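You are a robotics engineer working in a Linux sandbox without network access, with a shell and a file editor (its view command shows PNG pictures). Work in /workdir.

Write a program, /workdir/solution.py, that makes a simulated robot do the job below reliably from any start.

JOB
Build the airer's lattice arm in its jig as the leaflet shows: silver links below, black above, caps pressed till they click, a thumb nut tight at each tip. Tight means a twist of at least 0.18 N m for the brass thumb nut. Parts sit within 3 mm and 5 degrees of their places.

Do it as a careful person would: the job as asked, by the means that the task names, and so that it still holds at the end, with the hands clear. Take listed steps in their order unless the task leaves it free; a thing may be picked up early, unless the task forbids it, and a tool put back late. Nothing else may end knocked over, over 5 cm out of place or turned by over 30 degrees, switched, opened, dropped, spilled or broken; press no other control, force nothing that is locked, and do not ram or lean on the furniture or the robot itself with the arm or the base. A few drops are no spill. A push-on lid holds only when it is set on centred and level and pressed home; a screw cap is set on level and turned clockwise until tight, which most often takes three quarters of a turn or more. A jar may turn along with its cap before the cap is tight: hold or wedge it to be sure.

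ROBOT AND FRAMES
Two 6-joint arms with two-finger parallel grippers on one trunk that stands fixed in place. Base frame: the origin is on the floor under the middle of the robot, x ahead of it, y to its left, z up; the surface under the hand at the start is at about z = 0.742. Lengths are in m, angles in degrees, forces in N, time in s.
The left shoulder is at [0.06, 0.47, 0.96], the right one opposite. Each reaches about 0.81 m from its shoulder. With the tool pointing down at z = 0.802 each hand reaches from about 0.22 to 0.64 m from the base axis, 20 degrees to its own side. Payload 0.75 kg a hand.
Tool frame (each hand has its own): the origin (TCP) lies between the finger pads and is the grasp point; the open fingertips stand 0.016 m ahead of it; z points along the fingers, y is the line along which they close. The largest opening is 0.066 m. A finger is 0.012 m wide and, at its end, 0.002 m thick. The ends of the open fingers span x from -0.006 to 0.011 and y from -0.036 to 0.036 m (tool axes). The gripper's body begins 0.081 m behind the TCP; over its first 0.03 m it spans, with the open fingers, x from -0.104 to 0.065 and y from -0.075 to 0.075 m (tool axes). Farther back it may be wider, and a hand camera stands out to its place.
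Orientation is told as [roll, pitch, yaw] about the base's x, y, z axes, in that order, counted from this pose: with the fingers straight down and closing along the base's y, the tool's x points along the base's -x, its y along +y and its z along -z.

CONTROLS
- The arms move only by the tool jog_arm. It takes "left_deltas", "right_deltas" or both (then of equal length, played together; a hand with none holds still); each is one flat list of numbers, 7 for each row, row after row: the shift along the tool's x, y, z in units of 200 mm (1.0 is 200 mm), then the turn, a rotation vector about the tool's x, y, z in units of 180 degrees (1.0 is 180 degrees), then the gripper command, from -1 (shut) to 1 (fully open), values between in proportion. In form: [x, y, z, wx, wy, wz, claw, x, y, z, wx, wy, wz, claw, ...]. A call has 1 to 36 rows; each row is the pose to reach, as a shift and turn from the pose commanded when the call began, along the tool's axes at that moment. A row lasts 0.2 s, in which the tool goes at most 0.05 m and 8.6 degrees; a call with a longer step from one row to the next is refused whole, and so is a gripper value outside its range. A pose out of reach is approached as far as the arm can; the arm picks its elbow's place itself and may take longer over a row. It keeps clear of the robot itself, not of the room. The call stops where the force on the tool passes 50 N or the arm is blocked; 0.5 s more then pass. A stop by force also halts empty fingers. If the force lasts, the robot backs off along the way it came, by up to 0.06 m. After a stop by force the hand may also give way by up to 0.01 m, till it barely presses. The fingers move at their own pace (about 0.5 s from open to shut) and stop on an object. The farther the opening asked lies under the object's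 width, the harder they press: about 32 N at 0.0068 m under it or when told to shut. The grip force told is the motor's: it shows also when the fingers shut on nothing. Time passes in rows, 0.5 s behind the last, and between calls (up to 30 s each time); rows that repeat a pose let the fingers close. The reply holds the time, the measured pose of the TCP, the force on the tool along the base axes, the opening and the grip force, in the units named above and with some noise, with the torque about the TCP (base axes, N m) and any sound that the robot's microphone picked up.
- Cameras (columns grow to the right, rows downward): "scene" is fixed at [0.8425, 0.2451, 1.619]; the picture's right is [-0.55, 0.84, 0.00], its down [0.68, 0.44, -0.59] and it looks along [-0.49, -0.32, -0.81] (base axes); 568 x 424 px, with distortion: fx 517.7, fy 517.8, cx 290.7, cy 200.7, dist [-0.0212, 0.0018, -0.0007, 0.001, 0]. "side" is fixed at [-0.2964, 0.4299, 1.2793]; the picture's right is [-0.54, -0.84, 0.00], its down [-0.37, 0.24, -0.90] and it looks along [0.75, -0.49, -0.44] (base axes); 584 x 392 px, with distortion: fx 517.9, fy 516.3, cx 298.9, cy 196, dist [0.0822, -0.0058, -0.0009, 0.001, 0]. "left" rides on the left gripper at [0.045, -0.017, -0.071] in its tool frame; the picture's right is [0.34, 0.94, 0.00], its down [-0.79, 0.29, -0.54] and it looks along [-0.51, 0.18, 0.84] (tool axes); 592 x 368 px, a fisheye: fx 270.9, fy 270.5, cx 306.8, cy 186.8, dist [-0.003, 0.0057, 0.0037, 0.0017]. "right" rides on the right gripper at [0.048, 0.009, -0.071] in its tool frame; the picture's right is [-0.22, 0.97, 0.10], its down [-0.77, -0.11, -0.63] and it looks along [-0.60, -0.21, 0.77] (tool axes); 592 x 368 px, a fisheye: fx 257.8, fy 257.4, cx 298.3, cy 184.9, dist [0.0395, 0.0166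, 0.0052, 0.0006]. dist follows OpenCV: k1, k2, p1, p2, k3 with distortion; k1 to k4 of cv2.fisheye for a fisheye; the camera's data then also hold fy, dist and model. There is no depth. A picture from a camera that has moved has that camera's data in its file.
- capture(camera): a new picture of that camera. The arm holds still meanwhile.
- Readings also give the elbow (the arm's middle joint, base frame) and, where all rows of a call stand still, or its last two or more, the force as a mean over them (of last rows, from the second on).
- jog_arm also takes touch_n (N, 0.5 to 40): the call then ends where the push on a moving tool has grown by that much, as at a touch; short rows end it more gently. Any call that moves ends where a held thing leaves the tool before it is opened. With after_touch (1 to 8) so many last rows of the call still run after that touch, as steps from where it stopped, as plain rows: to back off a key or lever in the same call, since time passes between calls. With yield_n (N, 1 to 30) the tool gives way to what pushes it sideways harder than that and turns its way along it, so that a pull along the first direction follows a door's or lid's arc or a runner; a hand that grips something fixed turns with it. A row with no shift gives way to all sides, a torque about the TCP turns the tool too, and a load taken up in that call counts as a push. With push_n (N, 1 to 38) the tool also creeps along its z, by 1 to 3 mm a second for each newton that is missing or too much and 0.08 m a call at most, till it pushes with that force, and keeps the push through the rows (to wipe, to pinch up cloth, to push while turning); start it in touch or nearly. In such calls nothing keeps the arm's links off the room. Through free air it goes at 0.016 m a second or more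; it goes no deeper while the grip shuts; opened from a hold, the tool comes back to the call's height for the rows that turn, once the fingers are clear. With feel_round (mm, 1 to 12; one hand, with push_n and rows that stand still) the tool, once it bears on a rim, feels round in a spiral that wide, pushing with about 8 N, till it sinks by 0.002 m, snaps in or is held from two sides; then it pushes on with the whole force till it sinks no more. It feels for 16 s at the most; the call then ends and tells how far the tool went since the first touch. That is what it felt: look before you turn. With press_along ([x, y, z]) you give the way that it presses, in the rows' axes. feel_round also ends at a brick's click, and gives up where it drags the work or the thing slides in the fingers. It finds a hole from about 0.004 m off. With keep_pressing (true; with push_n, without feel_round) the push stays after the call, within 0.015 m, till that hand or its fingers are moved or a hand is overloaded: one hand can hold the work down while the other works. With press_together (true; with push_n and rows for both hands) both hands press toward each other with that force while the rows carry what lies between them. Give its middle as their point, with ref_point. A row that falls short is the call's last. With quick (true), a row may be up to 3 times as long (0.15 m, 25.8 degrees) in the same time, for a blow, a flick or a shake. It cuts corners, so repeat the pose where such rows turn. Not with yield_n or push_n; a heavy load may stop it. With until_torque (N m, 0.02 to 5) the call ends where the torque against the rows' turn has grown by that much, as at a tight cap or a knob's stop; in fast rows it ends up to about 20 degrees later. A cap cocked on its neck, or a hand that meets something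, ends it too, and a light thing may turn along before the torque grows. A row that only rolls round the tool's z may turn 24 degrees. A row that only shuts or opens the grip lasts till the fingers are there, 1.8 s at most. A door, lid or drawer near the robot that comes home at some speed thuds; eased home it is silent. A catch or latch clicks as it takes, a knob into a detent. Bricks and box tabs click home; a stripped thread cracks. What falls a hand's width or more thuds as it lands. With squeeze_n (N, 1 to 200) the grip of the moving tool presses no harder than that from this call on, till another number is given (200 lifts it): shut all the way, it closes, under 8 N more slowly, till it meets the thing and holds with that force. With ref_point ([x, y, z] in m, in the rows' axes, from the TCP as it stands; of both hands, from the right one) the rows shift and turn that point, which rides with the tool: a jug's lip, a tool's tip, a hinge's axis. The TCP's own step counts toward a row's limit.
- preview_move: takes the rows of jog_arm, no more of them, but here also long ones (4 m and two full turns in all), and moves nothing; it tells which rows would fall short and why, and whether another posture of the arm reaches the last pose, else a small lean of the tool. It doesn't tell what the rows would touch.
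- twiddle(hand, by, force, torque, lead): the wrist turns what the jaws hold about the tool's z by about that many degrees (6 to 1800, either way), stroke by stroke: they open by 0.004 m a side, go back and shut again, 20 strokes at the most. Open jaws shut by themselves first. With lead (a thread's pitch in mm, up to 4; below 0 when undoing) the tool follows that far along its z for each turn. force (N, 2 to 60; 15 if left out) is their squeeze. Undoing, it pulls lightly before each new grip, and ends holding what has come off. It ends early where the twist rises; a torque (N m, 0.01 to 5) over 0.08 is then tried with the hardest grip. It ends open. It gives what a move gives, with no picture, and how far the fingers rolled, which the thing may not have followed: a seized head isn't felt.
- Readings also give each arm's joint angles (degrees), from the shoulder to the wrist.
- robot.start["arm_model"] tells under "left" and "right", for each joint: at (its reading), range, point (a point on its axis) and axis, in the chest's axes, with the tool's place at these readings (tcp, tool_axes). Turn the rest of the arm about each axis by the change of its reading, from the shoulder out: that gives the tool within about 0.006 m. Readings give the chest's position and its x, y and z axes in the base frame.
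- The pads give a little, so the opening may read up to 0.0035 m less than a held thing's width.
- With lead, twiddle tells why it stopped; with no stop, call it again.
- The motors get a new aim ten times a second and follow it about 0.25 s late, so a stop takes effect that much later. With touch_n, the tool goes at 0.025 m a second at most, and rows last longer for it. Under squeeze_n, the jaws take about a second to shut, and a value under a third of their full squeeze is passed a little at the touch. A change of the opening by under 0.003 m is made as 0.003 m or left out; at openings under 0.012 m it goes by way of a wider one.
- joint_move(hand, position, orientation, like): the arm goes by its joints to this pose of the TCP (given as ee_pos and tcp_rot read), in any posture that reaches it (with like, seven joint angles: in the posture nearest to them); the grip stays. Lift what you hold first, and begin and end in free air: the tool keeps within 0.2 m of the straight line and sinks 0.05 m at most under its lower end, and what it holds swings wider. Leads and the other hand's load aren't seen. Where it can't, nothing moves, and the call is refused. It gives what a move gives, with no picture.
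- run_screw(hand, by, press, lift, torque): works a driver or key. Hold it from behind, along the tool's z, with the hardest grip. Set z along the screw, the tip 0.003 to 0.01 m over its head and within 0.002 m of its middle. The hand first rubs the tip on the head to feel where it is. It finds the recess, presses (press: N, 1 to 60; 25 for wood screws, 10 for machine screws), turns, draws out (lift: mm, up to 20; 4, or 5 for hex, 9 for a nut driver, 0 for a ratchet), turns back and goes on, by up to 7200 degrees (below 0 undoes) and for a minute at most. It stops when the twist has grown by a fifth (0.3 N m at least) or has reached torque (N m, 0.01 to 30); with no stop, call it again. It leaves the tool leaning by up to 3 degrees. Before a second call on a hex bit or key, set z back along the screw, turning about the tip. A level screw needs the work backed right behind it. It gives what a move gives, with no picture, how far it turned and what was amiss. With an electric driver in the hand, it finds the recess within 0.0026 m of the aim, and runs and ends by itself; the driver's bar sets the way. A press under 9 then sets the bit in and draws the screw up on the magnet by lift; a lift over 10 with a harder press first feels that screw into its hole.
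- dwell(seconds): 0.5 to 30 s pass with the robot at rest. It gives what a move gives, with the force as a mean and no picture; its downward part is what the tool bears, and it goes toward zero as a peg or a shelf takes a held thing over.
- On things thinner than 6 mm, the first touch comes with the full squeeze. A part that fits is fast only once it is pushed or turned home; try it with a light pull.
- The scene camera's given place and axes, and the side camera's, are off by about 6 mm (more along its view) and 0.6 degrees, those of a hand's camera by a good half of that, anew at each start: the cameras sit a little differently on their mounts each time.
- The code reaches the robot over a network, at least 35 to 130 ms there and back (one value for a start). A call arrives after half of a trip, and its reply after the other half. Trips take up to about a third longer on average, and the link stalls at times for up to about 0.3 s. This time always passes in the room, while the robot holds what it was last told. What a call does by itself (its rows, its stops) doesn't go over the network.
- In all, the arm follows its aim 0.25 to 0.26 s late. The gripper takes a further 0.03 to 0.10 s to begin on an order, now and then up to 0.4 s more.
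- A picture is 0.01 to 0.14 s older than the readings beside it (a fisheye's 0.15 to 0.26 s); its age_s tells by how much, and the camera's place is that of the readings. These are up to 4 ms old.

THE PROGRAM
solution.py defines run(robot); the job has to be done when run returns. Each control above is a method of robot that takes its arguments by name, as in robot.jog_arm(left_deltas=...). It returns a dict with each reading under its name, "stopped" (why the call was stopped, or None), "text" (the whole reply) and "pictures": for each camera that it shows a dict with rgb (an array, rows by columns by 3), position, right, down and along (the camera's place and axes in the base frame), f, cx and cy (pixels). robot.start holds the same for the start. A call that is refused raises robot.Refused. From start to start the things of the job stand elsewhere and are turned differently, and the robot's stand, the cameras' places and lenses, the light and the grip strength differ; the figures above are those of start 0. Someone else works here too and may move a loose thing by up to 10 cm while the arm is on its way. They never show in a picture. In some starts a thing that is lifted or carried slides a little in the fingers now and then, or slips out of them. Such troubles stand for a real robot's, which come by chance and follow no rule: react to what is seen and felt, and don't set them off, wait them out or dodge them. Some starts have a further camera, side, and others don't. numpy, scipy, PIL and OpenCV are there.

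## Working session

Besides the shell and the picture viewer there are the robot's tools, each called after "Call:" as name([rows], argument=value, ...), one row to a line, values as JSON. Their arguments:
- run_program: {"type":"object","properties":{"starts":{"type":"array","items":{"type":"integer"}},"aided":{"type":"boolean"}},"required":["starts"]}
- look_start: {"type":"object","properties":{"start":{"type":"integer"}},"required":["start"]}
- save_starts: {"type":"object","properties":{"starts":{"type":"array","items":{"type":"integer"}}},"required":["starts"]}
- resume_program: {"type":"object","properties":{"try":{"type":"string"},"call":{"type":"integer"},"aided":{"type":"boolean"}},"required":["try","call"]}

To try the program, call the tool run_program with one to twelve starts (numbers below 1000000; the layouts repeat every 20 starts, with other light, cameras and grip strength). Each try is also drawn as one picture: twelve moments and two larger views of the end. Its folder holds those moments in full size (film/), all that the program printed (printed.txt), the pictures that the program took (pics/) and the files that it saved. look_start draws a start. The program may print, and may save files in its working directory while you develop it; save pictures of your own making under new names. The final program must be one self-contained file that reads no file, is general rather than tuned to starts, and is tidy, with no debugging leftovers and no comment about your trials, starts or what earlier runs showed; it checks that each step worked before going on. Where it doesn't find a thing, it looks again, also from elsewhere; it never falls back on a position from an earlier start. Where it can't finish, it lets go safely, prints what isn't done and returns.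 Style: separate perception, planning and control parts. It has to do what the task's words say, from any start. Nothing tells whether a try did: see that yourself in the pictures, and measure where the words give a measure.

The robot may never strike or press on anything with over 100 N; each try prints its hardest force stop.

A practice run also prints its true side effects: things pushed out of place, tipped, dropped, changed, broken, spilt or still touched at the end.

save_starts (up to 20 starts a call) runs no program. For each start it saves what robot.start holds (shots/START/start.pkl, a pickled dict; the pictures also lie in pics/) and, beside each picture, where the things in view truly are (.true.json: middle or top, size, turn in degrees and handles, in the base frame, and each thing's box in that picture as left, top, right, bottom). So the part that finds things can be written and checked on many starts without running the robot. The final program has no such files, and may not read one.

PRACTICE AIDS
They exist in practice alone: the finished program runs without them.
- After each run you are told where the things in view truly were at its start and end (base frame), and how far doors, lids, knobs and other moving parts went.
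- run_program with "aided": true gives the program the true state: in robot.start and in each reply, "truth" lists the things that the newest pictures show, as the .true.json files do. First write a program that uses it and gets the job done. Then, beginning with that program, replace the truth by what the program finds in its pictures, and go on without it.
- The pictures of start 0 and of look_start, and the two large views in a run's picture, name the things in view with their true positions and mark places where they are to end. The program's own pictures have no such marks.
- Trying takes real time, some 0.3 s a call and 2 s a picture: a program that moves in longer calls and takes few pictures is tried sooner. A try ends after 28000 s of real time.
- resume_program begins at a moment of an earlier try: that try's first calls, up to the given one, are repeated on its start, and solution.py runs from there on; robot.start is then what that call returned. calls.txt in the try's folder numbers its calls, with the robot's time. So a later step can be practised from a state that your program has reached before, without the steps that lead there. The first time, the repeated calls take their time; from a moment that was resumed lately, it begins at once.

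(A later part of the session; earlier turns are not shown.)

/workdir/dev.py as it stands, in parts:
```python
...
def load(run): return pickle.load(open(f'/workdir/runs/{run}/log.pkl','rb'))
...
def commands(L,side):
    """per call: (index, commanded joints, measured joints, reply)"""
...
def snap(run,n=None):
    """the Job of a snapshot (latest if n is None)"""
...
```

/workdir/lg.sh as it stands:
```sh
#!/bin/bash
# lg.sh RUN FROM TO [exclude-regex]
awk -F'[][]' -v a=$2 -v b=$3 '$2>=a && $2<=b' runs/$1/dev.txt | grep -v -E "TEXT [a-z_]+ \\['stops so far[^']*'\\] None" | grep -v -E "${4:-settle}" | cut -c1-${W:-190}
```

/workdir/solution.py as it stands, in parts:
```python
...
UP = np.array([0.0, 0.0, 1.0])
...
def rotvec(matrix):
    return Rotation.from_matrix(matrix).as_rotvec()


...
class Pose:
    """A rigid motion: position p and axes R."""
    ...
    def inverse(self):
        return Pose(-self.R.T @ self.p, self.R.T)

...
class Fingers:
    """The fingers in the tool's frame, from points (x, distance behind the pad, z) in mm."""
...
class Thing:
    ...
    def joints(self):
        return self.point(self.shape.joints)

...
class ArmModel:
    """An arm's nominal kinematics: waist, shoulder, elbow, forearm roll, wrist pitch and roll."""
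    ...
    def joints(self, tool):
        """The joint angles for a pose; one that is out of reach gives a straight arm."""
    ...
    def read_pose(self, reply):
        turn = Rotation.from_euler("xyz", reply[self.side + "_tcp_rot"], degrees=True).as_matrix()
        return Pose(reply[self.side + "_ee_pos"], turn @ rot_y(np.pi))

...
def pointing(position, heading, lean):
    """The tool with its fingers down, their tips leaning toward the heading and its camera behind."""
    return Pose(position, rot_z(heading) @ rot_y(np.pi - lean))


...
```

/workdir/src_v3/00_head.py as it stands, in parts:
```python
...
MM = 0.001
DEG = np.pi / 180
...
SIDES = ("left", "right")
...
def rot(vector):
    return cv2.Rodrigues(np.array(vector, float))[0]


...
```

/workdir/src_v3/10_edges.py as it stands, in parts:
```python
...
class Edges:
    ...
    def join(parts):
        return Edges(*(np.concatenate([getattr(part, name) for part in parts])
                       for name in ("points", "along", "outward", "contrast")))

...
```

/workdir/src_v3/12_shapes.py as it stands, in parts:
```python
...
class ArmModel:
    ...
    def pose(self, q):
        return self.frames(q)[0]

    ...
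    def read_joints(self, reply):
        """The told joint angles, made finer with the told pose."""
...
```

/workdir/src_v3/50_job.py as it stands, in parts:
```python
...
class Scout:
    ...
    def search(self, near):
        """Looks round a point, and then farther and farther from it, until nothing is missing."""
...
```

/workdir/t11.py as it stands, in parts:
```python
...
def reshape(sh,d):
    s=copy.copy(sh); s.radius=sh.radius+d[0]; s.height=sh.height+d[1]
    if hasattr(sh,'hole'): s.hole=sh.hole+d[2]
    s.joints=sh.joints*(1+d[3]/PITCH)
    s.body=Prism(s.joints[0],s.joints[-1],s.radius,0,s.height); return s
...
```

View /workdir/v/a.png

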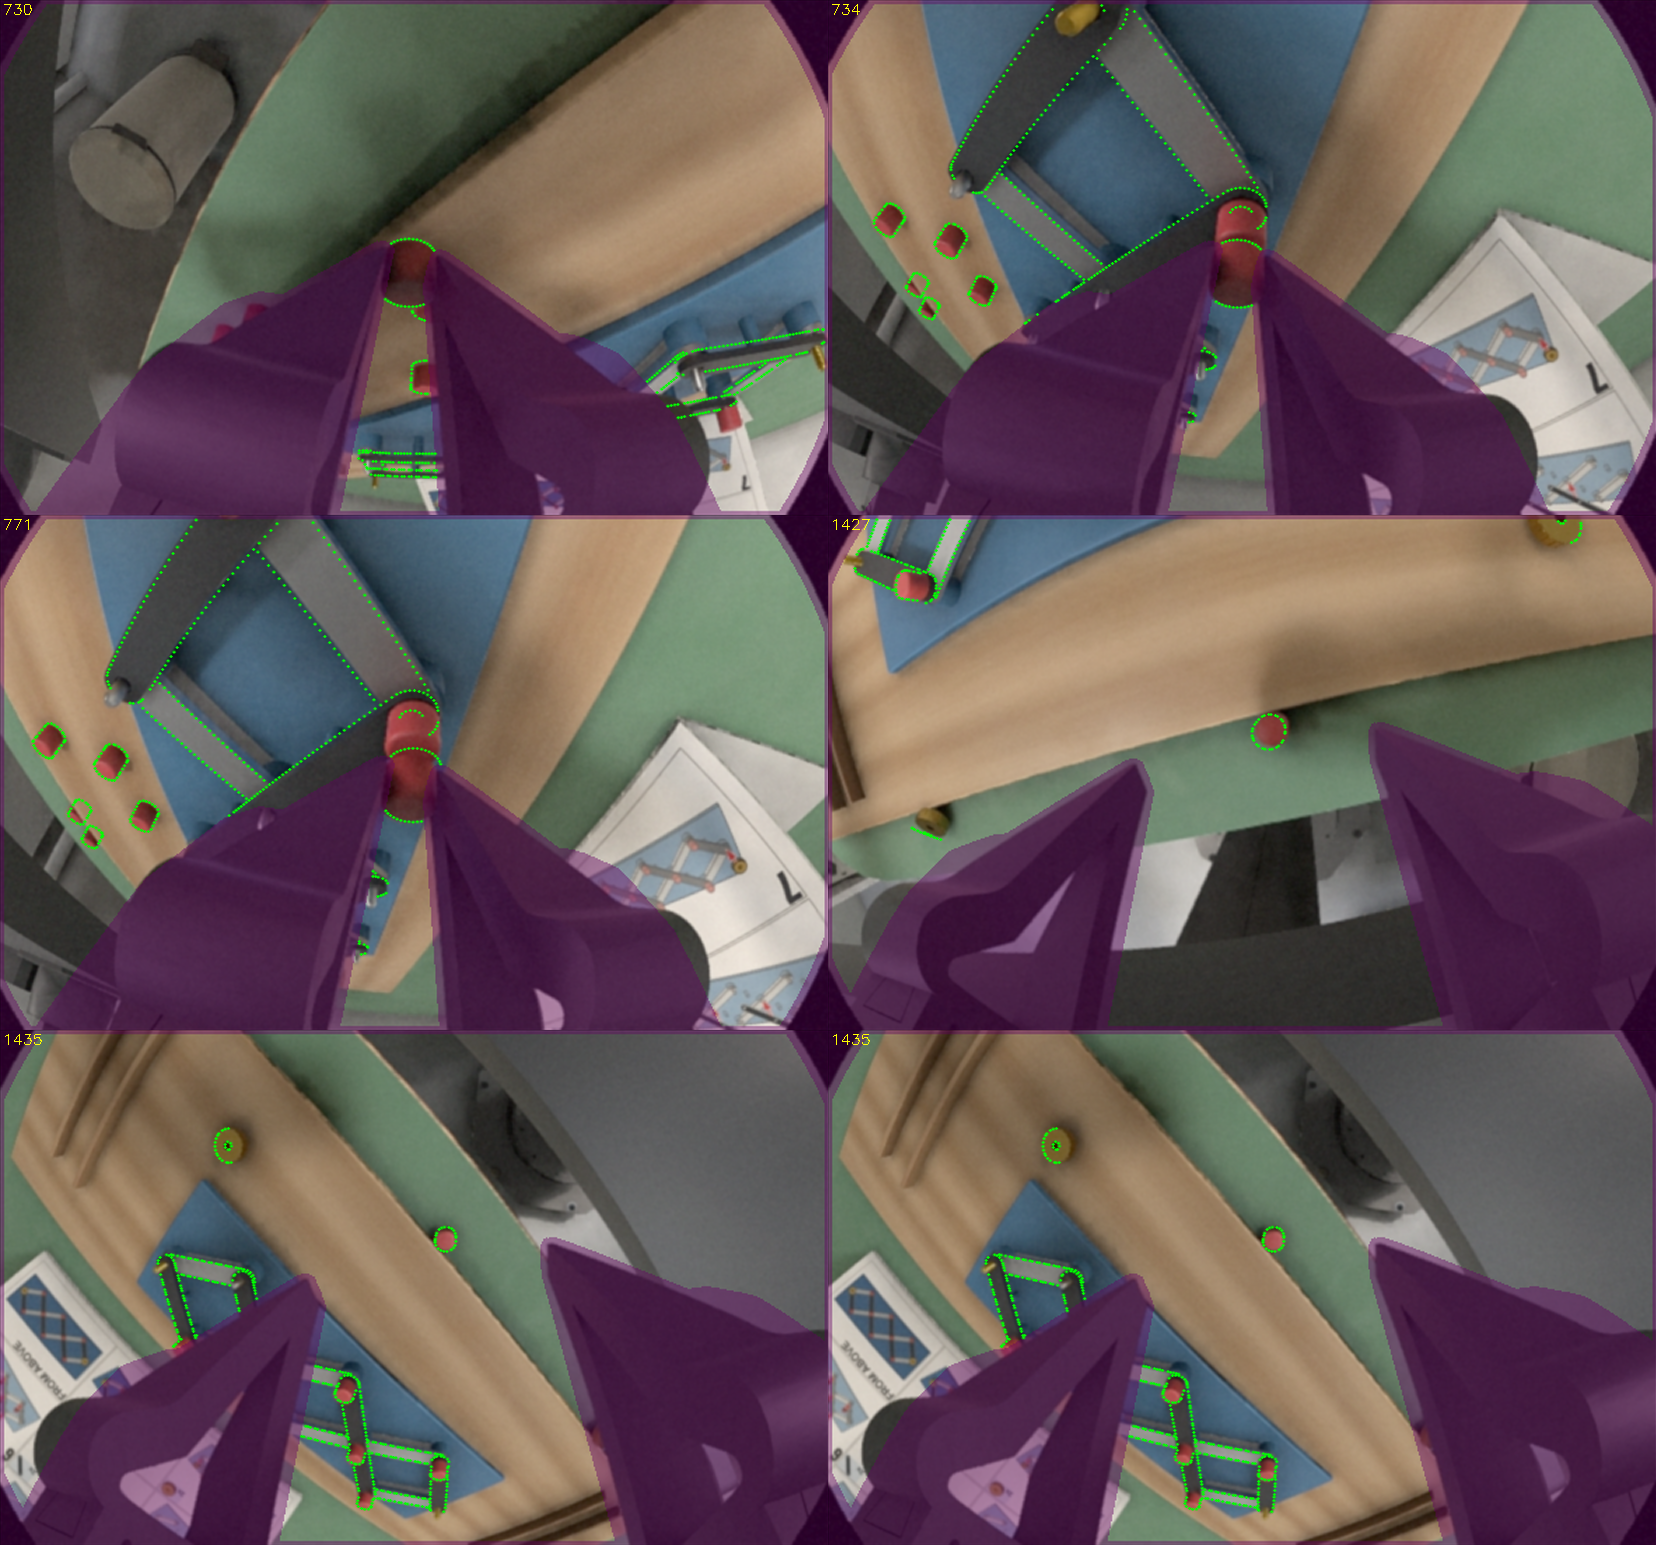

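```bash
cd /workdir && cat e12.py | tail -50; cat t36.py; ls runs/019_start0; cat > t48.py <<'E'
from dev import *
for r in (35,6,7,8,9,10,16,12,13):
    for n in (300,None):
        J=snap(f'020_start{r}',n)
        for s in SIDES:
            f=J.rig.hands[s].friction; print(r,s[0],(f.forward-f.FORWARD)/DEG,(f.backward-f.BACKWARD)/DEG,f.drift/DEG)
E
python t48.py
```

```text
def run(robot):
    J=Job(robot); P=Planner(J.cal); T=robot.start['truth']; T=T['things'] if isinstance(T,dict) else T
    for t in T:
        if t['tilt']>10:
            sh=CAP if 'cap' in t['name'] else NUT; th=Thing(sh,Pose(J.cal.base()(t['centre'])-UP*sh.height/2),J.cal.scale); dbg('ODD',t,ps(th.pose)); V=[]
            for k in range(3):
                s,tool=P.viewpoints(th,J.busy,V); J.use(s).travel(tool); V.append(J.look(s)); dbg(unit(th.middle-V[-1].camera.p))
    snapshot(J)
from dev import *
import re
o=pickle.load(open('runs/019_start0/out.pkl','rb'))
PT=np.concatenate([np.linspace(a,b,8)*[1,s,1] for s in(1,-1) for a,b in[((10,36,16),(28,60,-45)),((28,60,-45),(28,60,-100)),((-6,36,16),(-31,60,-70)),((66,25,-75),(66,25,-110))]])*MM
res=[]
for y,z,h,l,t in o:
    m=re.search(r"\(row (\d+): ([^;]*); short by (\S+) m",t)
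    if not m or 'body' not in m.group(2): continue
    x=.36-(int(m.group(1))-1)*.007+float(m.group(3)); P=pointing((x,y,z),h*DEG,l*DEG)
    B=P(PT); res.append((z,h,l,round(B[B[:,2]<.835][:,0].min()*1e3)))
print(res)
X=[(t['centre'][0],t['name'][:9],i) for i in range(20) for t in truth(i)]; print(sorted(X)[:14])
calls.txt
film
film.png
out.pkl
pics
printed.txt
solution.py
35 l [ 0.01 -0.08 -0.12 -0.07 -0.02 -0.1 ] [-0.02  0.08  0.03  0.09  0.04 -0.01] [ 0.01 -0.    0.1   0.01 -0.03 -0.04]
35 r [ 0.01 -0.06 -0.05 -0.03 -0.03  0.05] [-0.03  0.12  0.01  0.04  0.02 -0.05] [-0.    0.09  0.02  0.06 -0.01 -0.  ]
35 l [-0.07 -0.02 -0.11 -0.06 -0.15  0.14] [-0.1   0.01  0.1   0.09  0.06 -0.11] [-0.05  0.04  0.04 -0.05 -0.04  0.12]
35 r [-0.02  0.01 -0.21  0.06  0.06 -0.22] [ 0.02  0.24 -0.16  0.02  0.03  0.09] [ 0.05  0.2  -0.09  0.15 -0.03 -0.18]
6 l [-0.01  0.04 -0.08 -0.1  -0.05 -0.06] [ 0.01  0.06 -0.04  0.11  0.01 -0.01] [-0.02  0.1  -0.04  0.03 -0.04 -0.01]
6 r [ 0.02 -0.07  0.04 -0.05 -0.12 -0.06] [-0.03  0.04  0.09  0.08 -0.    0.04] [-0.05  0.06  0.01  0.04  0.03 -0.02]
6 l [-0.01 -0.02  0.07 -0.16 -0.19  0.29] [-0.   -0.08  0.05  0.1   0.08 -0.04] [-0.02 -0.1   0.1   0.04  0.    0.25]
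6 r [-0.   -0.04 -0.16 -0.09  0.06 -0.06] [-0.    0.05 -0.04  0.08  0.13  0.09] [ 0.02  0.05 -0.09 -0.04  0.08  0.1 ]
7 l [ 0.03 -0.05 -0.08 -0.04 -0.17 -0.01] [-0.01  0.06  0.09  0.05  0.06 -0.05] [ 0.    0.07  0.09 -0.01 -0.17  0.01]
7 r [ 0.03 -0.05 -0.08 -0.08  0.1   0.04] [ 0.    0.12  0.05 -0.02 -0.07  0.02] [ 0.03  0.11 -0.03 -0.12  0.07  0.09]
7 l [-0.05 -0.09 -0.02 -0.08 -0.3   0.18] [-0.1  -0.05  0.11  0.15  0.02 -0.05] [-0.03 -0.02  0.08  0.04 -0.06  0.2 ]
7 r [ 0.03  0.07 -0.06  0.    0.04  0.04] [ 0.02  0.02 -0.11  0.07  0.14  0.07] [ 0.02  0.1  -0.06  0.01  0.13  0.13]
8 l [-0.03 -0.04 -0.05 -0.09  0.01 -0.12] [-0.01 -0.02 -0.01  0.08  0.03  0.09] [-0.06  0.    0.05  0.03  0.06 -0.05]
8 r [-0.   -0.01 -0.03 -0.07  0.   -0.09] [0.03 0.03 0.09 0.07 0.04 0.08] [ 0.03  0.02  0.07 -0.    0.06  0.02]
8 l [-0.04 -0.12  0.02 -0.09 -0.18  0.29] [ 0.   -0.2   0.28  0.04  0.02 -0.16] [-0.01 -0.11  0.05  0.    0.01  0.23]
8 r [-0.02 -0.05 -0.13 -0.13  0.08 -0.08] [-0.    0.05  0.11  0.08  0.03  0.13] [-0.02  0.12 -0.02  0.03  0.1  -0.01]
9 l [ 0.09 -0.05 -0.01 -0.05 -0.02 -0.01] [ 0.01 -0.08  0.13  0.02 -0.05  0.06] [ 0.06 -0.02  0.07 -0.03  0.01  0.03]
9 r [-0.   -0.05 -0.13 -0.06 -0.06 -0.04] [0.02 0.06 0.21 0.09 0.01 0.1 ] [ 0.01 -0.01  0.16  0.06 -0.05  0.05]
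9 l [ 0.02 -0.07  0.03 -0.05 -0.22  0.28] [ 0.01 -0.09  0.26  0.04 -0.01  0.  ] [-0.   -0.05  0.14 -0.07 -0.08  0.2 ]
9 r [ 0.07 -0.05 -0.15 -0.12 -0.03  0.13] [ 0.09  0.1   0.11  0.04 -0.01  0.2 ] [ 0.14 -0.02  0.05 -0.02 -0.01  0.18]
10 l [-0.03 -0.03 -0.25 -0.1  -0.08 -0.08] [-0.02  0.04  0.21  0.09  0.05  0.04] [-0.01 -0.06  0.08 -0.   -0.14 -0.01]
10 r [ 0.01 -0.01  0.08 -0.04  0.01  0.06] [-0.03  0.02 -0.02  0.04 -0.06 -0.07] [ 0.01  0.    0.11  0.   -0.06  0.02]
10 l [-0.03  0.01 -0.23 -0.02 -0.06  0.22] [-0.03  0.09 -0.12  0.14  0.19 -0.03] [-0.02  0.06 -0.13  0.13  0.16  0.17]
10 r [ 0.04  0.09 -0.08 -0.03 -0.03 -0.03] [ 0.03 -0.18  0.31  0.16 -0.05  0.1 ] [-0.06 -0.07  0.29  0.03 -0.06 -0.03]
16 l [ 0.04 -0.07 -0.21 -0.11 -0.11 -0.03] [0.01 0.14 0.07 0.06 0.   0.17] [ 0.02  0.06  0.04 -0.02 -0.14  0.19]
16 r [ 0.03  0.06 -0.11 -0.09 -0.11 -0.  ] [-0.   -0.06  0.14  0.03  0.19  0.17] [ 0.04 -0.07  0.1  -0.03  0.04  0.14]
16 l [-0.01  0.06 -0.26 -0.13 -0.06  0.23] [-0.07  0.11 -0.18  0.13  0.15 -0.02] [-0.04  0.09 -0.2  -0.02  0.18  0.15]
16 r [-0.   -0.01 -0.15 -0.09 -0.09  0.11] [-0.02 -0.09  0.31  0.04  0.07  0.04] [-0.12 -0.06  0.18  0.1   0.07 -0.09]
12 l [ 0.01 -0.18 -0.   -0.11 -0.16  0.  ] [-0.01  0.01  0.19  0.06 -0.03 -0.03] [-0.02 -0.08  0.19 -0.08 -0.08  0.09]
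12 r [ 0.01 -0.04 -0.   -0.05  0.04 -0.02] [-0.05  0.11 -0.05  0.08  0.06 -0.04] [-0.05  0.12 -0.13  0.01  0.18 -0.08]
12 l [ 0.   -0.12  0.03 -0.05 -0.16 -0.14] [-0.04 -0.04  0.18  0.06  0.02 -0.04] [-0.05 -0.05  0.13  0.07 -0.03 -0.2 ]
12 r [-0.02 -0.06 -0.15 -0.06 -0.1  -0.11] [-0.05  0.11  0.06  0.13  0.12  0.  ] [-0.04  0.06 -0.05  0.07  0.03  0.01]
13 l [ 0.02  0.06 -0.06 -0.04  0.04 -0.02] [ 0.01  0.02 -0.1  -0.    0.1   0.05] [ 0.01  0.08 -0.15 -0.02  0.16  0.  ]
13 r [ 0.02  0.01 -0.04 -0.02 -0.09 -0.  ] [-0.01 -0.01  0.02  0.    0.11  0.08] [ 0.03  0.05 -0.05 -0.04  0.07  0.17]
13 l [ 0.    0.08 -0.07 -0.05  0.04 -0.03] [ 0.    0.04 -0.05  0.01  0.06 -0.02] [-0.05  0.08  0.08  0.01 -0.06 -0.16]
13 r [-0.   -0.01 -0.15 -0.06  0.02 -0.09] [-0.03  0.01 -0.13  0.08  0.17  0.1 ] [-0.01  0.07 -0.12  0.04  0.11 -0.01]
```

```bash
cd /workdir && tail -22 runs/019_start0/solution.py; python -c "
import pickle
o=pickle.load(open('runs/019_start0/out.pkl','rb')); print(len(o)); print(o[3])"; python t36.py | tail -1
```

```text
def run(robot):
    job = Job(robot)
    for part in (job.build, job.withdraw):
        try:
            part()
        except job.troubles as trouble:
            print(f"Stopped: {trouble}.")
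    for shape, crossings in job.open_steps:
        print(f"Not done: the {shape.name} on {', '.join(map(str, crossings))}.")
    if not job.open_steps:
        print("The lattice arm is built: 8 links seated, 8 caps clicked, 2 thumb nuts tight.")
def run(robot):
    import re,pickle
    A=ArmModel('right',robot.start); P=A.read_pose(robot.start).inverse(); out=[]
    for y,z,h,l in [(y,z,h,l) for y,z in ((-.05,.77),(-.05,.84),(-.05,.92),(-.3,.79)) for h in (0,30,60,90,150) for l in (0,20,35)]:
        d=[]; xs=.36-np.arange(36)*.007
        for x in xs:
            s=P@pointing((x,y,z),h*DEG,l*DEG); d+=np.r_[s.p/.2,rotvec(s.R)/np.pi,1].tolist()
        try: t=robot.preview_move(right_deltas=d)['text']
        except robot.Refused as e: t=str(e)
        out.append((y,z,h,l,t))
    pickle.dump(out,open('out.pkl','wb'))
60
(-0.05, 0.77, 30, 0, "right hand would fall short: row 21, 22, 23, 24, 25, 26, 27, 28, 29, 30, 31, 32, 33, 34, 35, 36 (row 21: the arm would meet the robot's body; short by 0.008 m and 0.0 degrees; no clear posture reaches the last pose from here)")
[(0.257, 'red pivot', 16), (0.259, 'red pivot', 11), (0.261, 'red pivot', 3), (0.263, 'red pivot', 16), (0.266, 'red pivot', 11), (0.266, 'red pivot', 19), (0.267, 'red pivot', 12), (0.268, 'red pivot', 6), (0.268, 'red pivot', 19), (0.27, 'red pivot', 15), (0.271, 'brass thu', 11), (0.272, 'red pivot', 0), (0.272, 'red pivot', 13), (0.273, 'brass thu', 16)]
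```

```bash
cd /workdir && cat > e13.py <<'E'
def run(robot):
    import re,pickle
    out=[]; rng=np.random.default_rng(1)
    for n in range(330):
        side=SIDES[n%2]; sg=1 if side=='right' else -1
        A=ArmModel(side,robot.start); P=A.read_pose(robot.start).inverse()
        y,z,h,l=-sg*rng.uniform(0,.2),rng.uniform(.73,.77),sg*rng.uniform(-80,215),rng.uniform(-40,40)
        d=[]; xs=.36-np.arange(36)*.005
        T=[pointing((x,y,z),h*DEG,l*DEG)@Pose(-Fingers.END*UP) for x in xs]
        q=abs(A.joints(T[20]))/DEG
        if q[2]<36 or q[3]>100 or not 15<q[4]<105 or q[5]>165: continue
        for t in T:
            s=P@t; d+=np.r_[s.p/.2,rotvec(s.R)/np.pi,-.2].tolist()
        try: t=robot.preview_move(**{side+'_deltas':d})['text']
        except robot.Refused as e: t=str(e)
        out.append((side,y,z,h,l,t))
    pickle.dump(out,open('out.pkl','wb'))
E
cat src/*.py e13.py | grep -v -E '^\s*dbg\(|# dbg$' > solution.py
```

```text
(no output)
```

Call:
run_program(starts=[11])

```text
start 11: the program ran to its end; ended at 33 s after 308 calls; force stops 0; side effects: none; picture: runs/021_start11/film.png
truly, at the start (base frame, m): long silver link middle [0.452, 0.222, 0.777], turned 87.0 degrees; long silver link middle [0.405, 0.217, 0.777], turned 89.0 degrees; short silver link middle [0.373, 0.227, 0.778], turned 88.0 degrees; short silver link middle [0.34, 0.223, 0.778], turned 84.0 degrees; long black link middle [0.448, -0.387, 0.772], turned 75.0 degrees; long black link middle [0.408, -0.383, 0.772], turned -108.0 degrees; short black link middle [0.361, -0.382, 0.772], turned -88.0 degrees; short black link middle [0.308, -0.378, 0.772], turned 98.0 degrees; red pivot cap middle [0.279, -0.009, 0.763], turned 169.0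 degrees; red pivot cap middle [0.301, -0.024, 0.763], turned -132.0 degrees; red pivot cap middle [0.266, -0.108, 0.751], turned -1.0 degrees; red pivot cap middle [0.259, -0.143, 0.751], turned 83.0 degrees; red pivot cap middle [0.337, -0.001, 0.763], turned 67.0 degrees; red pivot cap middle [0.342, -0.034, 0.763], turned 8.0 degrees; brass thumb nut middle [0.271, 0.128, 0.756], turned 148.0 degrees; red pivot cap middle [0.345, -0.078, 0.763], turned 65.0 degrees
truly, at the end (base frame, m): long silver link middle [0.452, 0.222, 0.777], turned 87.0 degrees; long silver link middle [0.405, 0.217, 0.777], turned 89.0 degrees; short silver link middle [0.373, 0.227, 0.778], turned 88.0 degrees; short silver link middle [0.34, 0.223, 0.778], turned 84.0 degrees; long black link middle [0.448, -0.387, 0.772], turned 75.0 degrees; long black link middle [0.408, -0.383, 0.772], turned -108.0 degrees; short black link middle [0.361, -0.382, 0.772], turned -88.0 degrees; short black link middle [0.308, -0.378, 0.772], turned 98.0 degrees; red pivot cap middle [0.279, -0.009, 0.763], turned 169.0 degrees; red pivot cap middle [0.301, -0.024, 0.763], turned -132.0 degrees; red pivot cap middle [0.266, -0.108, 0.751], turned -1.0 degrees; red pivot cap middle [0.259, -0.143, 0.751], turned 83.0 degrees; red pivot cap middle [0.337, -0.001, 0.763], turned 67.0 degrees; red pivot cap middle [0.342, -0.034, 0.763], turned 8.0 degrees; brass thumb nut middle [0.271, 0.128, 0.756], turned 148.0 degrees; red pivot cap middle [0.345, -0.078, 0.763], turned 65.0 degrees
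```

```bash
cd /workdir && cat > t49.py <<'E'
from dev import *
import re
o=pickle.load(open('runs/021_start11/out.pkl','rb'))
D=[]
for side,y,z,h,l,t in o:
    m=re.search(r"\(row (\d+): ([^;]*); short by (\S+) m",t)
    if m and 'body' not in m.group(2): continue
    x=.36-(int(m.group(1))-1)*.005+.0025 if m else .18
    D.append((side,y,z,h,l,x))
xs=np.arange(.36,.179,-.001)
def pred(E,X,Z,d):
    side,y,z,h,l,x=d
    P=(pointing((0,y,z),h*DEG,l*DEG)@Pose(-Fingers.END*UP))(E); P=P[P[:,2]<Z]
    return max(.18,X-P[:,0].min())
if __name__=='__main__':
    print(len(D))
    for hb in range(-80,215,30):
        print(hb,[(round(d[4]),round(d[2]*1e3),round(d[5]*1e3),round((d[5]-pred(Fingers.ENVELOPE,.175,.835,d))*1e3)) for d in sorted(D,key=lambda d:d[4]) if hb<=d[3]*(1 if d[0]=='right' else -1)<hb+30][::2])
E
python t49.py
```

```text
256
-80 [(-36, 753, 218, -4), (-27, 767, 227, -6), (-27, 760, 222, -4), (-23, 747, 238, 3), (-14, 731, 242, 6), (-4, 760, 238, -2), (8, 744, 242, -5), (21, 742, 258, 3), (26, 770, 248, -6), (37, 740, 277, 3)]
-50 [(-38, 758, 197, -3), (-35, 748, 197, -6), (-33, 762, 192, -10), (-24, 745, 212, -8), (-22, 749, 212, -5), (-17, 736, 202, -5), (-12, 755, 208, -4), (-9, 744, 222, -6), (-6, 765, 227, -2), (-2, 739, 218, -25), (-1, 742, 222, -21), (2, 732, 242, 2), (3, 737, 227, -23), (19, 764, 248, -11), (26, 758, 258, -26), (30, 749, 268, -22), (35, 734, 277, -11), (37, 744, 277, -25)]
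-20 [(-38, 747, 180, -23), (-29, 750, 187, -18), (-25, 756, 180, -28), (-19, 746, 197, -10), (-16, 761, 187, -22), (-13, 736, 192, -17), (-9, 745, 197, -13), (-7, 733, 212, -22), (-6, 730, 222, -9), (-1, 743, 218, -27), (5, 768, 218, -3), (8, 763, 222, -5), (11, 763, 222, -2), (11, 741, 248, -16), (18, 744, 262, -11), (22, 761, 268, -10), (26, 741, 272, -18), (31, 769, 277, -13), (33, 761, 277, -22), (37, 746, 282, -22), (38, 766, 282, -23)]
10 [(-38, 765, 187, -15), (-16, 769, 212, -6), (-11, 734, 208, -6), (-9, 739, 212, -3), (-3, 742, 222, 8), (-1, 751, 227, -1), (0, 745, 227, -4), (4, 749, 227, -3), (6, 743, 242, -12), (9, 749, 238, -17), (18, 733, 262, -16), (28, 736, 272, -18), (34, 758, 277, -24), (39, 741, 282, -23)]
40 [(-25, 732, 227, 0), (-16, 770, 227, 0), (-1, 759, 232, -2), (6, 741, 248, 2), (8, 764, 242, -3), (17, 748, 252, -8), (20, 756, 252, -12)]
70 [(-38, 747, 252, 12), (-37, 756, 258, 11), (-23, 762, 238, -6), (-19, 764, 238, -2), (-17, 759, 238, -4), (-6, 739, 248, 11), (0, 747, 232, -6), (3, 735, 248, 6), (9, 761, 238, -5), (13, 754, 238, -4), (19, 765, 238, -3), (25, 748, 248, 14), (32, 768, 238, -1)]
100 [(-36, 732, 268, 11), (-35, 747, 277, 16), (-26, 743, 277, 16), (-21, 749, 268, 10), (-16, 768, 242, -1), (-4, 767, 238, 2), (0, 767, 238, 9), (2, 765, 238, 2), (4, 769, 232, 7), (6, 737, 242, 4), (12, 735, 238, 4), (15, 749, 232, 2), (18, 730, 238, 5), (23, 763, 222, 5), (27, 769, 218, 3), (33, 761, 232, 6), (35, 750, 218, 3), (36, 769, 222, 5)]
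130 [(-39, 760, 332, 60), (-36, 744, 322, 51), (-29, 745, 312, 46), (-23, 740, 312, 53), (-15, 743, 298, 50), (-11, 770, 238, -1), (-3, 769, 232, 8), (0, 753, 222, -1), (3, 757, 218, -3), (8, 746, 212, -5), (10, 754, 208, -1), (12, 752, 208, 0), (14, 766, 222, 4), (21, 761, 197, -8), (26, 769, 212, 5), (33, 762, 187, -14), (34, 752, 192, -8), (36, 753, 187, -14)]
160 [(-36, 759, 342, 88), (-28, 769, 327, 77), (-27, 733, 332, 77), (-16, 745, 308, 74), (-13, 737, 302, 62), (-7, 747, 222, -9), (11, 747, 192, -18), (19, 732, 187, -21), (29, 760, 180, -26), (31, 767, 180, -25), (36, 745, 180, -23)]
190 []
```

```bash
cd /workdir && cat > t50.py <<'E'
from t49 import *
from scipy.optimize import minimize
T=[pointing((0,y,z),h*DEG,l*DEG)@Pose(-Fingers.END*UP) for s,y,z,h,l,x in D]
R=np.array([t.R for t in T]); p=np.array([t.p for t in T])*1e3; X=np.array([d[5] for d in D])*1e3
def predict(v,PX=175):
    Z=v[0]; S=v[1:].reshape(-1,2,3); S=np.r_[S,S*[1,-1,1]]
    W=np.einsum('nij,skj->nski',R,S)+p[:,None,None]
    a,b=W[:,:,0],W[:,:,1]; t=np.clip((Z-a[...,2])/(b[...,2]-a[...,2]+1e-9),0,1)[...,None]; c=a+t*(b-a)
    P=np.concatenate([a,b,c],1); x=np.where(P[...,2]<Z+1e-3,P[...,0],1e3).min(1)
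    return np.maximum(180,PX-x)
v0=np.r_[830,np.ravel([((10,25,16),(28,60,-45)),((28,60,-45),(28,60,-100)),((-6,25,16),(-31,60,-70)),((55,25,-75),(55,25,-110)),((-31,60,-70),(-104,40,-90)),((-104,40,-90),(-104,40,-140))])]
def loss(v):
    e=X-predict(v); return np.sum(np.where(e>2,4*(e-2)**1.5,0)+np.where(e<-2,np.minimum(-e-2,15),0) if True else 0)+1e-3*np.sum((v-v0)**2)
np.seterr(invalid='ignore')
rng=np.random.default_rng(0); v=v0.astype(float); L=loss(v)
for k in range(40000):
    w=v+np.round(rng.normal(size=len(v))*(rng.random(len(v))<.08)*rng.choice([2,5,12])); l=loss(w)
    if l<L+rng.exponential(3*(1-k/36000) if k<36000 else 1e-9): v,L=w,l
e=X-predict(v); print(L,v[0],v[1:].reshape(-1,6),np.percentile(e,[0,2,10,50,90,98,100]))
E
time python t50.py
```

```text
256.4625965642924 834.0 [[ -23.  -59.  -45.   12.   72.  -75.]
 [  25.   55.  -43.   24.   67.  -96.]
 [   4.   30.   20.  -24.   73.  -89.]
 [  48.  -14.  -74.   61.    3.  -82.]
 [ -24.   57.  -65.  -33.   25.  -90.]
 [ -95.   17.  -92. -108.   19. -123.]] [-13.16  -9.14  -4.95  -0.78   1.85   2.46   3.9 ]
real	0m19.493s
user	0m19.431s
sys	0m0.077s
```

```bash
cd /workdir && cat > t51.py <<'E'
from t49 import *
def env(S): return np.concatenate([np.linspace(a, b, 6) * [1, sign, 1] * MM for sign in (1, -1) for a, b in S])
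for S in ([((8,30,16),(25,56,-45)),((25,56,-45),(25,72,-95)),((-2,30,16),(-25,58,-45)),((-25,58,-45),(-25,72,-95)),((50,15,-74),(62,10,-82)),((-97,18,-90),(-108,18,-123))],):
    e=np.array([(d[5]-pred(env(S),.175,.835,d))*1e3 for d in D]); print(np.percentile(e,[0,2,10,50,90,98,100]))
    print([(round(d[3]),round(d[4]),round(d[2]*1e3),round(k)) for d,k in zip(D,e) if k>3 or k<-14])
o=pickle.load(open('runs/019_start0/out.pkl','rb')); res=[]
for y,z,h,l,t in o:
    m=re.search(r"\(row (\d+): ([^;]*); short by (\S+) m",t)
    if not m or 'body' not in m.group(2): continue
    x=.36-(int(m.group(1))-1)*.007+.0035; P=pointing((x,y,z),h*DEG,l*DEG)
    res.append((z,h,l,round((P(env(S))-[.175,9,.835]).max(1).min()*1e3)))
print(res)
E
python t51.py; cat t35.py; for r in 11 14 15; do grep "out of reach," runs/020_start$r/dev.txt | grep -v "robot's body" | cut -c1-330; done
```

```text
[-48.29 -11.4   -6.78  -1.62   1.5    5.08   7.78]
[(37, 36, 768, -17), (-80, -24, 744, 8), (-106, 9, 734, 6), (80, -6, 744, 3), (-152, -11, 749, -48), (-91, 25, 748, 5), (-60, -16, 770, 5), (112, 36, 741, 3), (-37, 29, 765, -14), (103, 20, 733, 5), (-162, -25, 754, 4), (85, -6, 739, 6), (99, 38, 764, 8), (84, -15, 734, 6)]
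[(0.77, 0, 0, 3), (0.77, 0, 20, -3), (0.77, 0, 35, 0), (0.77, 30, 0, -3), (0.77, 30, 20, 4), (0.77, 30, 35, -4), (0.77, 60, 0, -1), (0.77, 60, 20, -7), (0.77, 90, 0, -5), (0.77, 90, 20, -7), (0.77, 90, 35, -2), (0.77, 150, 0, -4), (0.77, 150, 20, -2), (0.77, 150, 35, -4), (0.84, 0, 0, -2), (0.84, 0, 20, -2), (0.84, 0, 35, -5), (0.84, 30, 0, -1), (0.84, 30, 20, -2), (0.84, 30, 35, -3), (0.84, 60, 0, 1), (0.84, 60, 20, -1), (0.84, 60, 35, 0), (0.84, 90, 0, 1), (0.84, 90, 20, -1), (0.84, 90, 35, -1), (0.84, 150, 0, 1), (0.84, 150, 20, -1), (0.84, 150, 35, 3), (0.79, 0, 0, -1), (0.79, 0, 20, -1), (0.79, 0, 35, 0), (0.79, 30, 0, 0), (0.79, 30, 20, -2), (0.79, 60, 0, 0), (0.79, 60, 20, -2), (0.79, 60, 35, -6), (0.79, 90, 0, 0), (0.79, 90, 20, -2), (0.79, 90, 35, -6), (0.79, 150, 0, 0), (0.79, 150, 20, 1), (0.79, 150, 35, 3)]
from dev import *
for run in ('020_start11','020_start12','020_start13','020_start14','020_start15'):
    L=load(run)
    for side in SIDES:
        A,C=commands(L,side)
        for i,c,q,r in C:
            if "out of reach" in r['text'] and i%3:
                p=A.pose(c); m=A.pose(q); print(run,i,side,'cmd',p.p*1e3,p.R[:,2],'room',round((p(Fingers.ENVELOPE)-Planner.PLATFORM_EDGE).max(1).min()*1e3),'meas',m.p*1e3,np.round(c/DEG),np.round(q/DEG))
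[873] TEXT jog_arm ["left hand out of reach, approached as far as the arm can: row 1 (row 1: the arm can't take that pose from this posture; short by 0.0 m and 4.0 degrees)", 'stops so far: 1, the hardest at 50 N'] None
[989] TEXT jog_arm ['right hand out of reach, approached as far as the arm can: row 14 (row 14: joint 2 at its end (1 is at the shoulder); short by 0.002 m and 3.0 degrees)', 'stops so far: 2, the hardest at 61 N'] None
[1883] TEXT jog_arm ['left hand out of reach, approached as far as the arm can: row 23 (row 23: joint 2 at its end (1 is at the shoulder); short by 0.007 m and 8.0 degrees)', 'stops so far: 1, the hardest at 50 N'] None
[519] TEXT jog_arm ['right hand out of reach, approached as far as the arm can: row 22 (row 22: joint 2 at its end (1 is at the shoulder); short by 0.004 m and 1.0 degrees)'] None
```

```bash
cd /workdir && cat > t52.py <<'E'
from dev import *
for run,i in (('020_start11',873),('020_start11',989),('020_start14',1883),('020_start15',519)):
    L=load(run); side='left' if 'left_deltas' in L[i][1] else 'right'; A,C=commands(L,side)
    if i==873: print(L[0][2]['arm_model'][side]['range'],A.bend/DEG)
    j,c,q,r=[k for k in C if k[0]<i][-1]; P=A.pose(c); d=np.reshape(L[i][1][side+'_deltas'],(-1,7)); print(run,i,j,side,np.round(c/DEG),np.round(q/DEG,1),len(d))
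    for k in list(range(0,len(d),4))+[len(d)-1]:
        T=P@Pose(d[k,:3]*.2,rot(d[k,3:6]*np.pi)); print('  ',k+1,np.round(T.p*1e3),np.round(A.joints(T)/DEG))
    print('  after',np.round(A.read_joints(L[i][2])/DEG,1))
E
python t52.py; ./lg.sh 020_start15 500 522 | cut -c1-150;  ./lg.sh 020_start14 1865 1885 "sink|settle"| cut -c1-150
```

```text
[[-175.0, 175.0], [-104.0, 70.0], [0.0, 0.0], [2.0, 178.0], [-175.0, 175.0], [-105.0, 126.0], [-175.0, 175.0]] 11.23707674475735
020_start11 873 872 left [-66.  40.  93.   3.  29.  -7.] [-66.4  38.1  92.9   3.3  28.1  -7. ] 3
   1 [274.  -4. 759.] [-66.  40.  93.   3.  29.  -7.]
   3 [274.  -4. 759.] [-66.  40.  93.   3.  29.  -7.]
  after [-66.5  38.1  92.9   3.2  28.1  -7. ]
020_start11 989 988 right [57. 36. 83. 31. 63. 76.] [57.2 40.4 82.1 31.  63.5 75.5] 31
   1 [246. -10. 822.] [57. 39. 83. 31. 63. 76.]
   5 [255.  -7. 824.] [58. 43. 73. 25. 72. 79.]
   9 [272.   0. 828.] [60. 53. 53. 15. 90. 80.]
   13 [285.   8. 833.] [ 62.  66.  26.   7. 109.  79.]
   17 [289. -11. 837.] [ 67.  74.  12. -10. 122.  67.]
   21 [313.  -6. 844.] [ 72.  75.  12. -35. 118.  49.]
   25 [336.  22. 850.] [ 76.  77.  12. -51. 108.  40.]
   29 [345.  38. 852.] [ 77.  78.  12. -56. 103.  38.]
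   31 [345.  38. 852.] [ 77.  78.  12. -56. 103.  38.]
  after [ 62.4  70.   21.5   7.3 110.8  78.3]
020_start14 1883 1882 left [-44.  70.  17.  -2.  82. 176.] [-44.4  70.6  18.1  -0.9  81.5 172.6] 36
   1 [516.  15. 849.] [-45.  68.  18.  -1.  82. 174.]
   5 [512.  16. 849.] [-45.  64.  26.  -0.  78. 168.]
   9 [500.  17. 849.] [-47.  59.  36.   3.  72. 153.]
   13 [482.  18. 849.] [-50.  55.  42.   9.  71. 129.]
   17 [452.  27. 816.] [-53.  59.  42.  14.  77.  99.]
   21 [424.  27. 818.] [-56.  63.  33.  15.  90.  70.]
   25 [395.  30. 821.] [-57.  74.  12.  12. 109.  42.]
   29 [368.  35. 824.] [-56.  74.  12.   4. 115.  12.]
   33 [356.  26. 856.] [-55.  65.  22.  -3. 111.  -9.]
   36 [340.  27. 856.] [-55.  58.  37.  -8. 103. -25.]
  after [-56.3  70.   20.8  14.1  99.1  60.2]
020_start15 519 518 right [ 63.  33.  91. -14.  82. -21.] [ 62.5  35.2  91.8 -13.8  81.7 -20.7] 29
   1 [ 275. -159.  826.] [ 63.  34.  91. -14.  82. -21.]
   5 [ 282. -142.  822.] [ 63.  35.  90. -14.  78. -16.]
   9 [305. -94. 821.] [ 65.  37.  85. -19.  71.   2.]
   13 [333. -35. 823.] [ 70.  46.  71. -33.  73.  27.]
   17 [351.   6. 824.] [ 73.  59.  51. -43.  85.  38.]
   21 [360.  26. 825.] [ 74.  71.  28. -49.  96.  36.]
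   25 [361.  25. 826.] [ 74.  80.  12. -53. 102.  34.]
   29 [361.  22. 826.] [ 74.  80.  12. -54. 103.  35.]
   29 [361.  22. 826.] [ 74.  80.  12. -54. 103.  35.]
  after [ 73.7  70.5  31.3 -48.2  94.3  37.2]
[503] look right True 96 1.0 [-0.02 -0.06  0.17] [ 0.01 -0.01 -0.  ]
[505] look right True 71 1.0 [0.1  0.04 0.26] [-0.02 -0.04  0.01]
[505] SEATED (167, 0.98, array([1.05, 0.06, 0.36]), array([-0.24, -0.18, -0.08])) (168, 0.97, array([1.11, 0.02, 0.14]), array([-0.  , -0.  , -0.09]))
[505] SNAP 8
[505] === PLAN cap right 6.8 lean 150 [ 0.54  8.71 -1.39] False (-189.0 -157.3 -4.6 y-180.0 t180.0) (-102.7 52.0 5.2 y88.8 t110.0)
[508] look right True 66 0.97 [ 0.11 -0.08 -0.06] [-0.01  0.02 -0.  ]
[508] confirm cap 32 1.0 [-0.06 -0.04 -0.  ] [-0.02 -0.    0.  ] [ 0.  0. -0.] 1.0
[512] look right True 30 0.64 [0.09 0.16 0.06] [ 0.02 -0.02  0.02]
[512] confirm cap 42 1.0 [-0.09  0.08  0.06] [-0.15  0.03  0.  ] [ 0.  0. -0.] 1.0
[515] shut 14.8 15.9 [ 1.48  0.03 -0.27]
[517] look right True 27 0.6 [0.58 0.14 0.45] [ 0.   -0.1   0.03]
[517] track 17 0.81 [-0.38 -0.01  0.  ] | slid 21 1.0 [ 0.79 -0.04 -2.36] [-0.   -0.46 -0.  ] SLID
[519] TEXT jog_arm ['right hand out of reach, approached as far as the arm can: row 22 (row 22: joint 2 at its end (1 is at the shoulder); short by 0.
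[519] !!! TROUBLE the right hand was stopped: out of reach
[1881] left 15.9 entry 10.3
[1881] !!! TROUBLE the cap did not go down in its place
[1883] TEXT jog_arm ['left hand out of reach, approached as far as the arm can: row 23 (row 23: joint 2 at its end (1 is at the shoulder); short by 0.
[1883] !!! TROUBLE the left hand was stopped: out of reach
```

```bash
cd /workdir && cat > t53.py <<'E'
import re,glob,sys
for f in sorted(glob.glob(f'runs/{sys.argv[1]}*/dev.txt')):
    out=[]
    for l in open(f):
        if '=== PLAN' in l: out.append(''.join(w[0] for w in re.search(r'PLAN (.*?) (left|right)',l).group(1).split()[:2])+('' if 'True' in l else '~')+':')
        elif 'SLID' in l and 'JIG' not in l: out[-1]+='S'
        elif m:=re.match(r'\[\d+\] left (\S+)',l): out[-1]+=str(round(float(m.group(1))))+','
        elif 'TROUBLE' in l and out: out[-1]+='!'
    print(f[5:-8],' '.join(o.rstrip(',') for o in out[:34]))
E
python t53.py 020
```

```text
020_start10 ls:-1 ls:1 ss:3,1 ss:S0 lb:4,-1 lb:12,12,11,11,! lb:0 sb~:S3 sb:S0 sb:0 c:S0 c:S0 c:S0 c:S0 c:2 c:S0 c:S1 c:S2 tn:7 tn:6
020_start11 ls:S0 ls:! ls:1 ss~:0 ss:7,7,7,7,! ss:6,6,7,7,! ss:S0 ss:5,0 lb:-2 lb:-1 sb:1 sb:S-1 c:S1,! c:S17,16,16,15,!! c:! c~:! c: c~:1 c~:0 c:2 c:2 c:2 c:2 c:9,2 c:0 c:! c:! c:! c:! c:! c:! c:! c~:! c:!
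020_start12 ls:-2 ls:0 ss~:3 ss:2 ss:0 lb:3 lb:0 sb~:S0 sb:S0 sb:1 c~:! c~:! c~:! c~:! c~:! c~:! c~:! c~:! c~:! c~:! c~:! c~:!
020_start13 ls:0 ls:0 ss~:0 ss:1 ss:0 lb:-1 lb:0 sb~:S4 sb:S0 sb:0 c~:! c~:! c~:! c~:! c~:! c~:! c~:! c~:! c~:! c~:! c~:! c~:!
020_start14 ls:-1 ls:0 ss:-1 ss:0 lb:-1 lb:0 sb~:4 sb:S0 sb:0 c:2 c:S1 c:S0 c:1,! c:14,13,S15,15,! c:S14,14,S15,S14,! c:14,14,14,S15,! c:14,14,14,14,! c:S14,14,14,14,! c:14,14,14,14,! c:14,S15,15,S16,! c:14,S15,16,16,!! c~:0 c:14,14,14,14,!
020_start15 ls:0 ls:-1 ss~:! ss~:0 ss:5,1 ss:0 lb:1 lb:0 sb~:3 sb:S-1 sb:0 c~:S! c~:2 c~:S-1 c:S1 c:S0 c:SS1 c:1,! c:16,16,15,15,! c:S15,15,15,15,! c:16,16,16,S17,! c:15,16,16,16,! c:S14,15,15,15,! c:S16,16,15,16,! c:16,S16,15,S18,! c:16,16,16,16,! c:16,16,16,16,! c:16,S17,17,16,! c:16,S17,S17,16,!
020_start16 ls:0 ls:0 ss:3,3,0 ss:S0 lb:0 lb:1 sb~:3 sb:S-2 sb:S16,1 c:8,1 c:2 c:SS2 c:2 c:S1 c:S1 c:9,1 c:S1 tn:13,13,5 tn:6
020_start35 ls:1 ls:0 ss~:! ss~:-1 ss:1 ss:0 lb:0 lb:-1 sb~:5 sb:S1 sb:0 c~:0 c:S1 c:S0 c:S2 c:1 c:1 c:2 c:0 c:1 tn:8 tn:7
020_start6 ls:0 ls:0 ss~:-1 ss:0 ss:S0 lb:-1 lb:-1 sb:0 sb:-1 c:S1 c:S1 c:S1 c:1 c:1 c:8,2 c:S1 c:S2 tn:5 tn:5
020_start7 ls:-1 ls:0 ss:S3,3,0 ss:! ss:0 lb:-1 lb:-1 sb~:S2 sb:0 sb:S0 c:1 c:S0 c:S2 c:2 c:S2 c:S1 c:! c:1 c:S2 tn:13,7 tn:8
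020_start8 ls:-1 ls:0 ss~:-1 ss:0 ss:-1 lb:0 lb:1 sb~:3 sb:S1 sb:S0 c:2 c:1 c:SS2 c:1 c:2 c:S0 c:2 c:S1 tn:12,12,7 tn:! tn:6
020_start9 ls:0 ls:-1 ss~:-1 ss:0 ss:-1 lb:1 lb:0 sb:2 sb:1 c:8,1 c:2 c:2 c:9,9,1 c:S1 c:9,1 c:0 c:2 tn:12,12,6 tn:5
```

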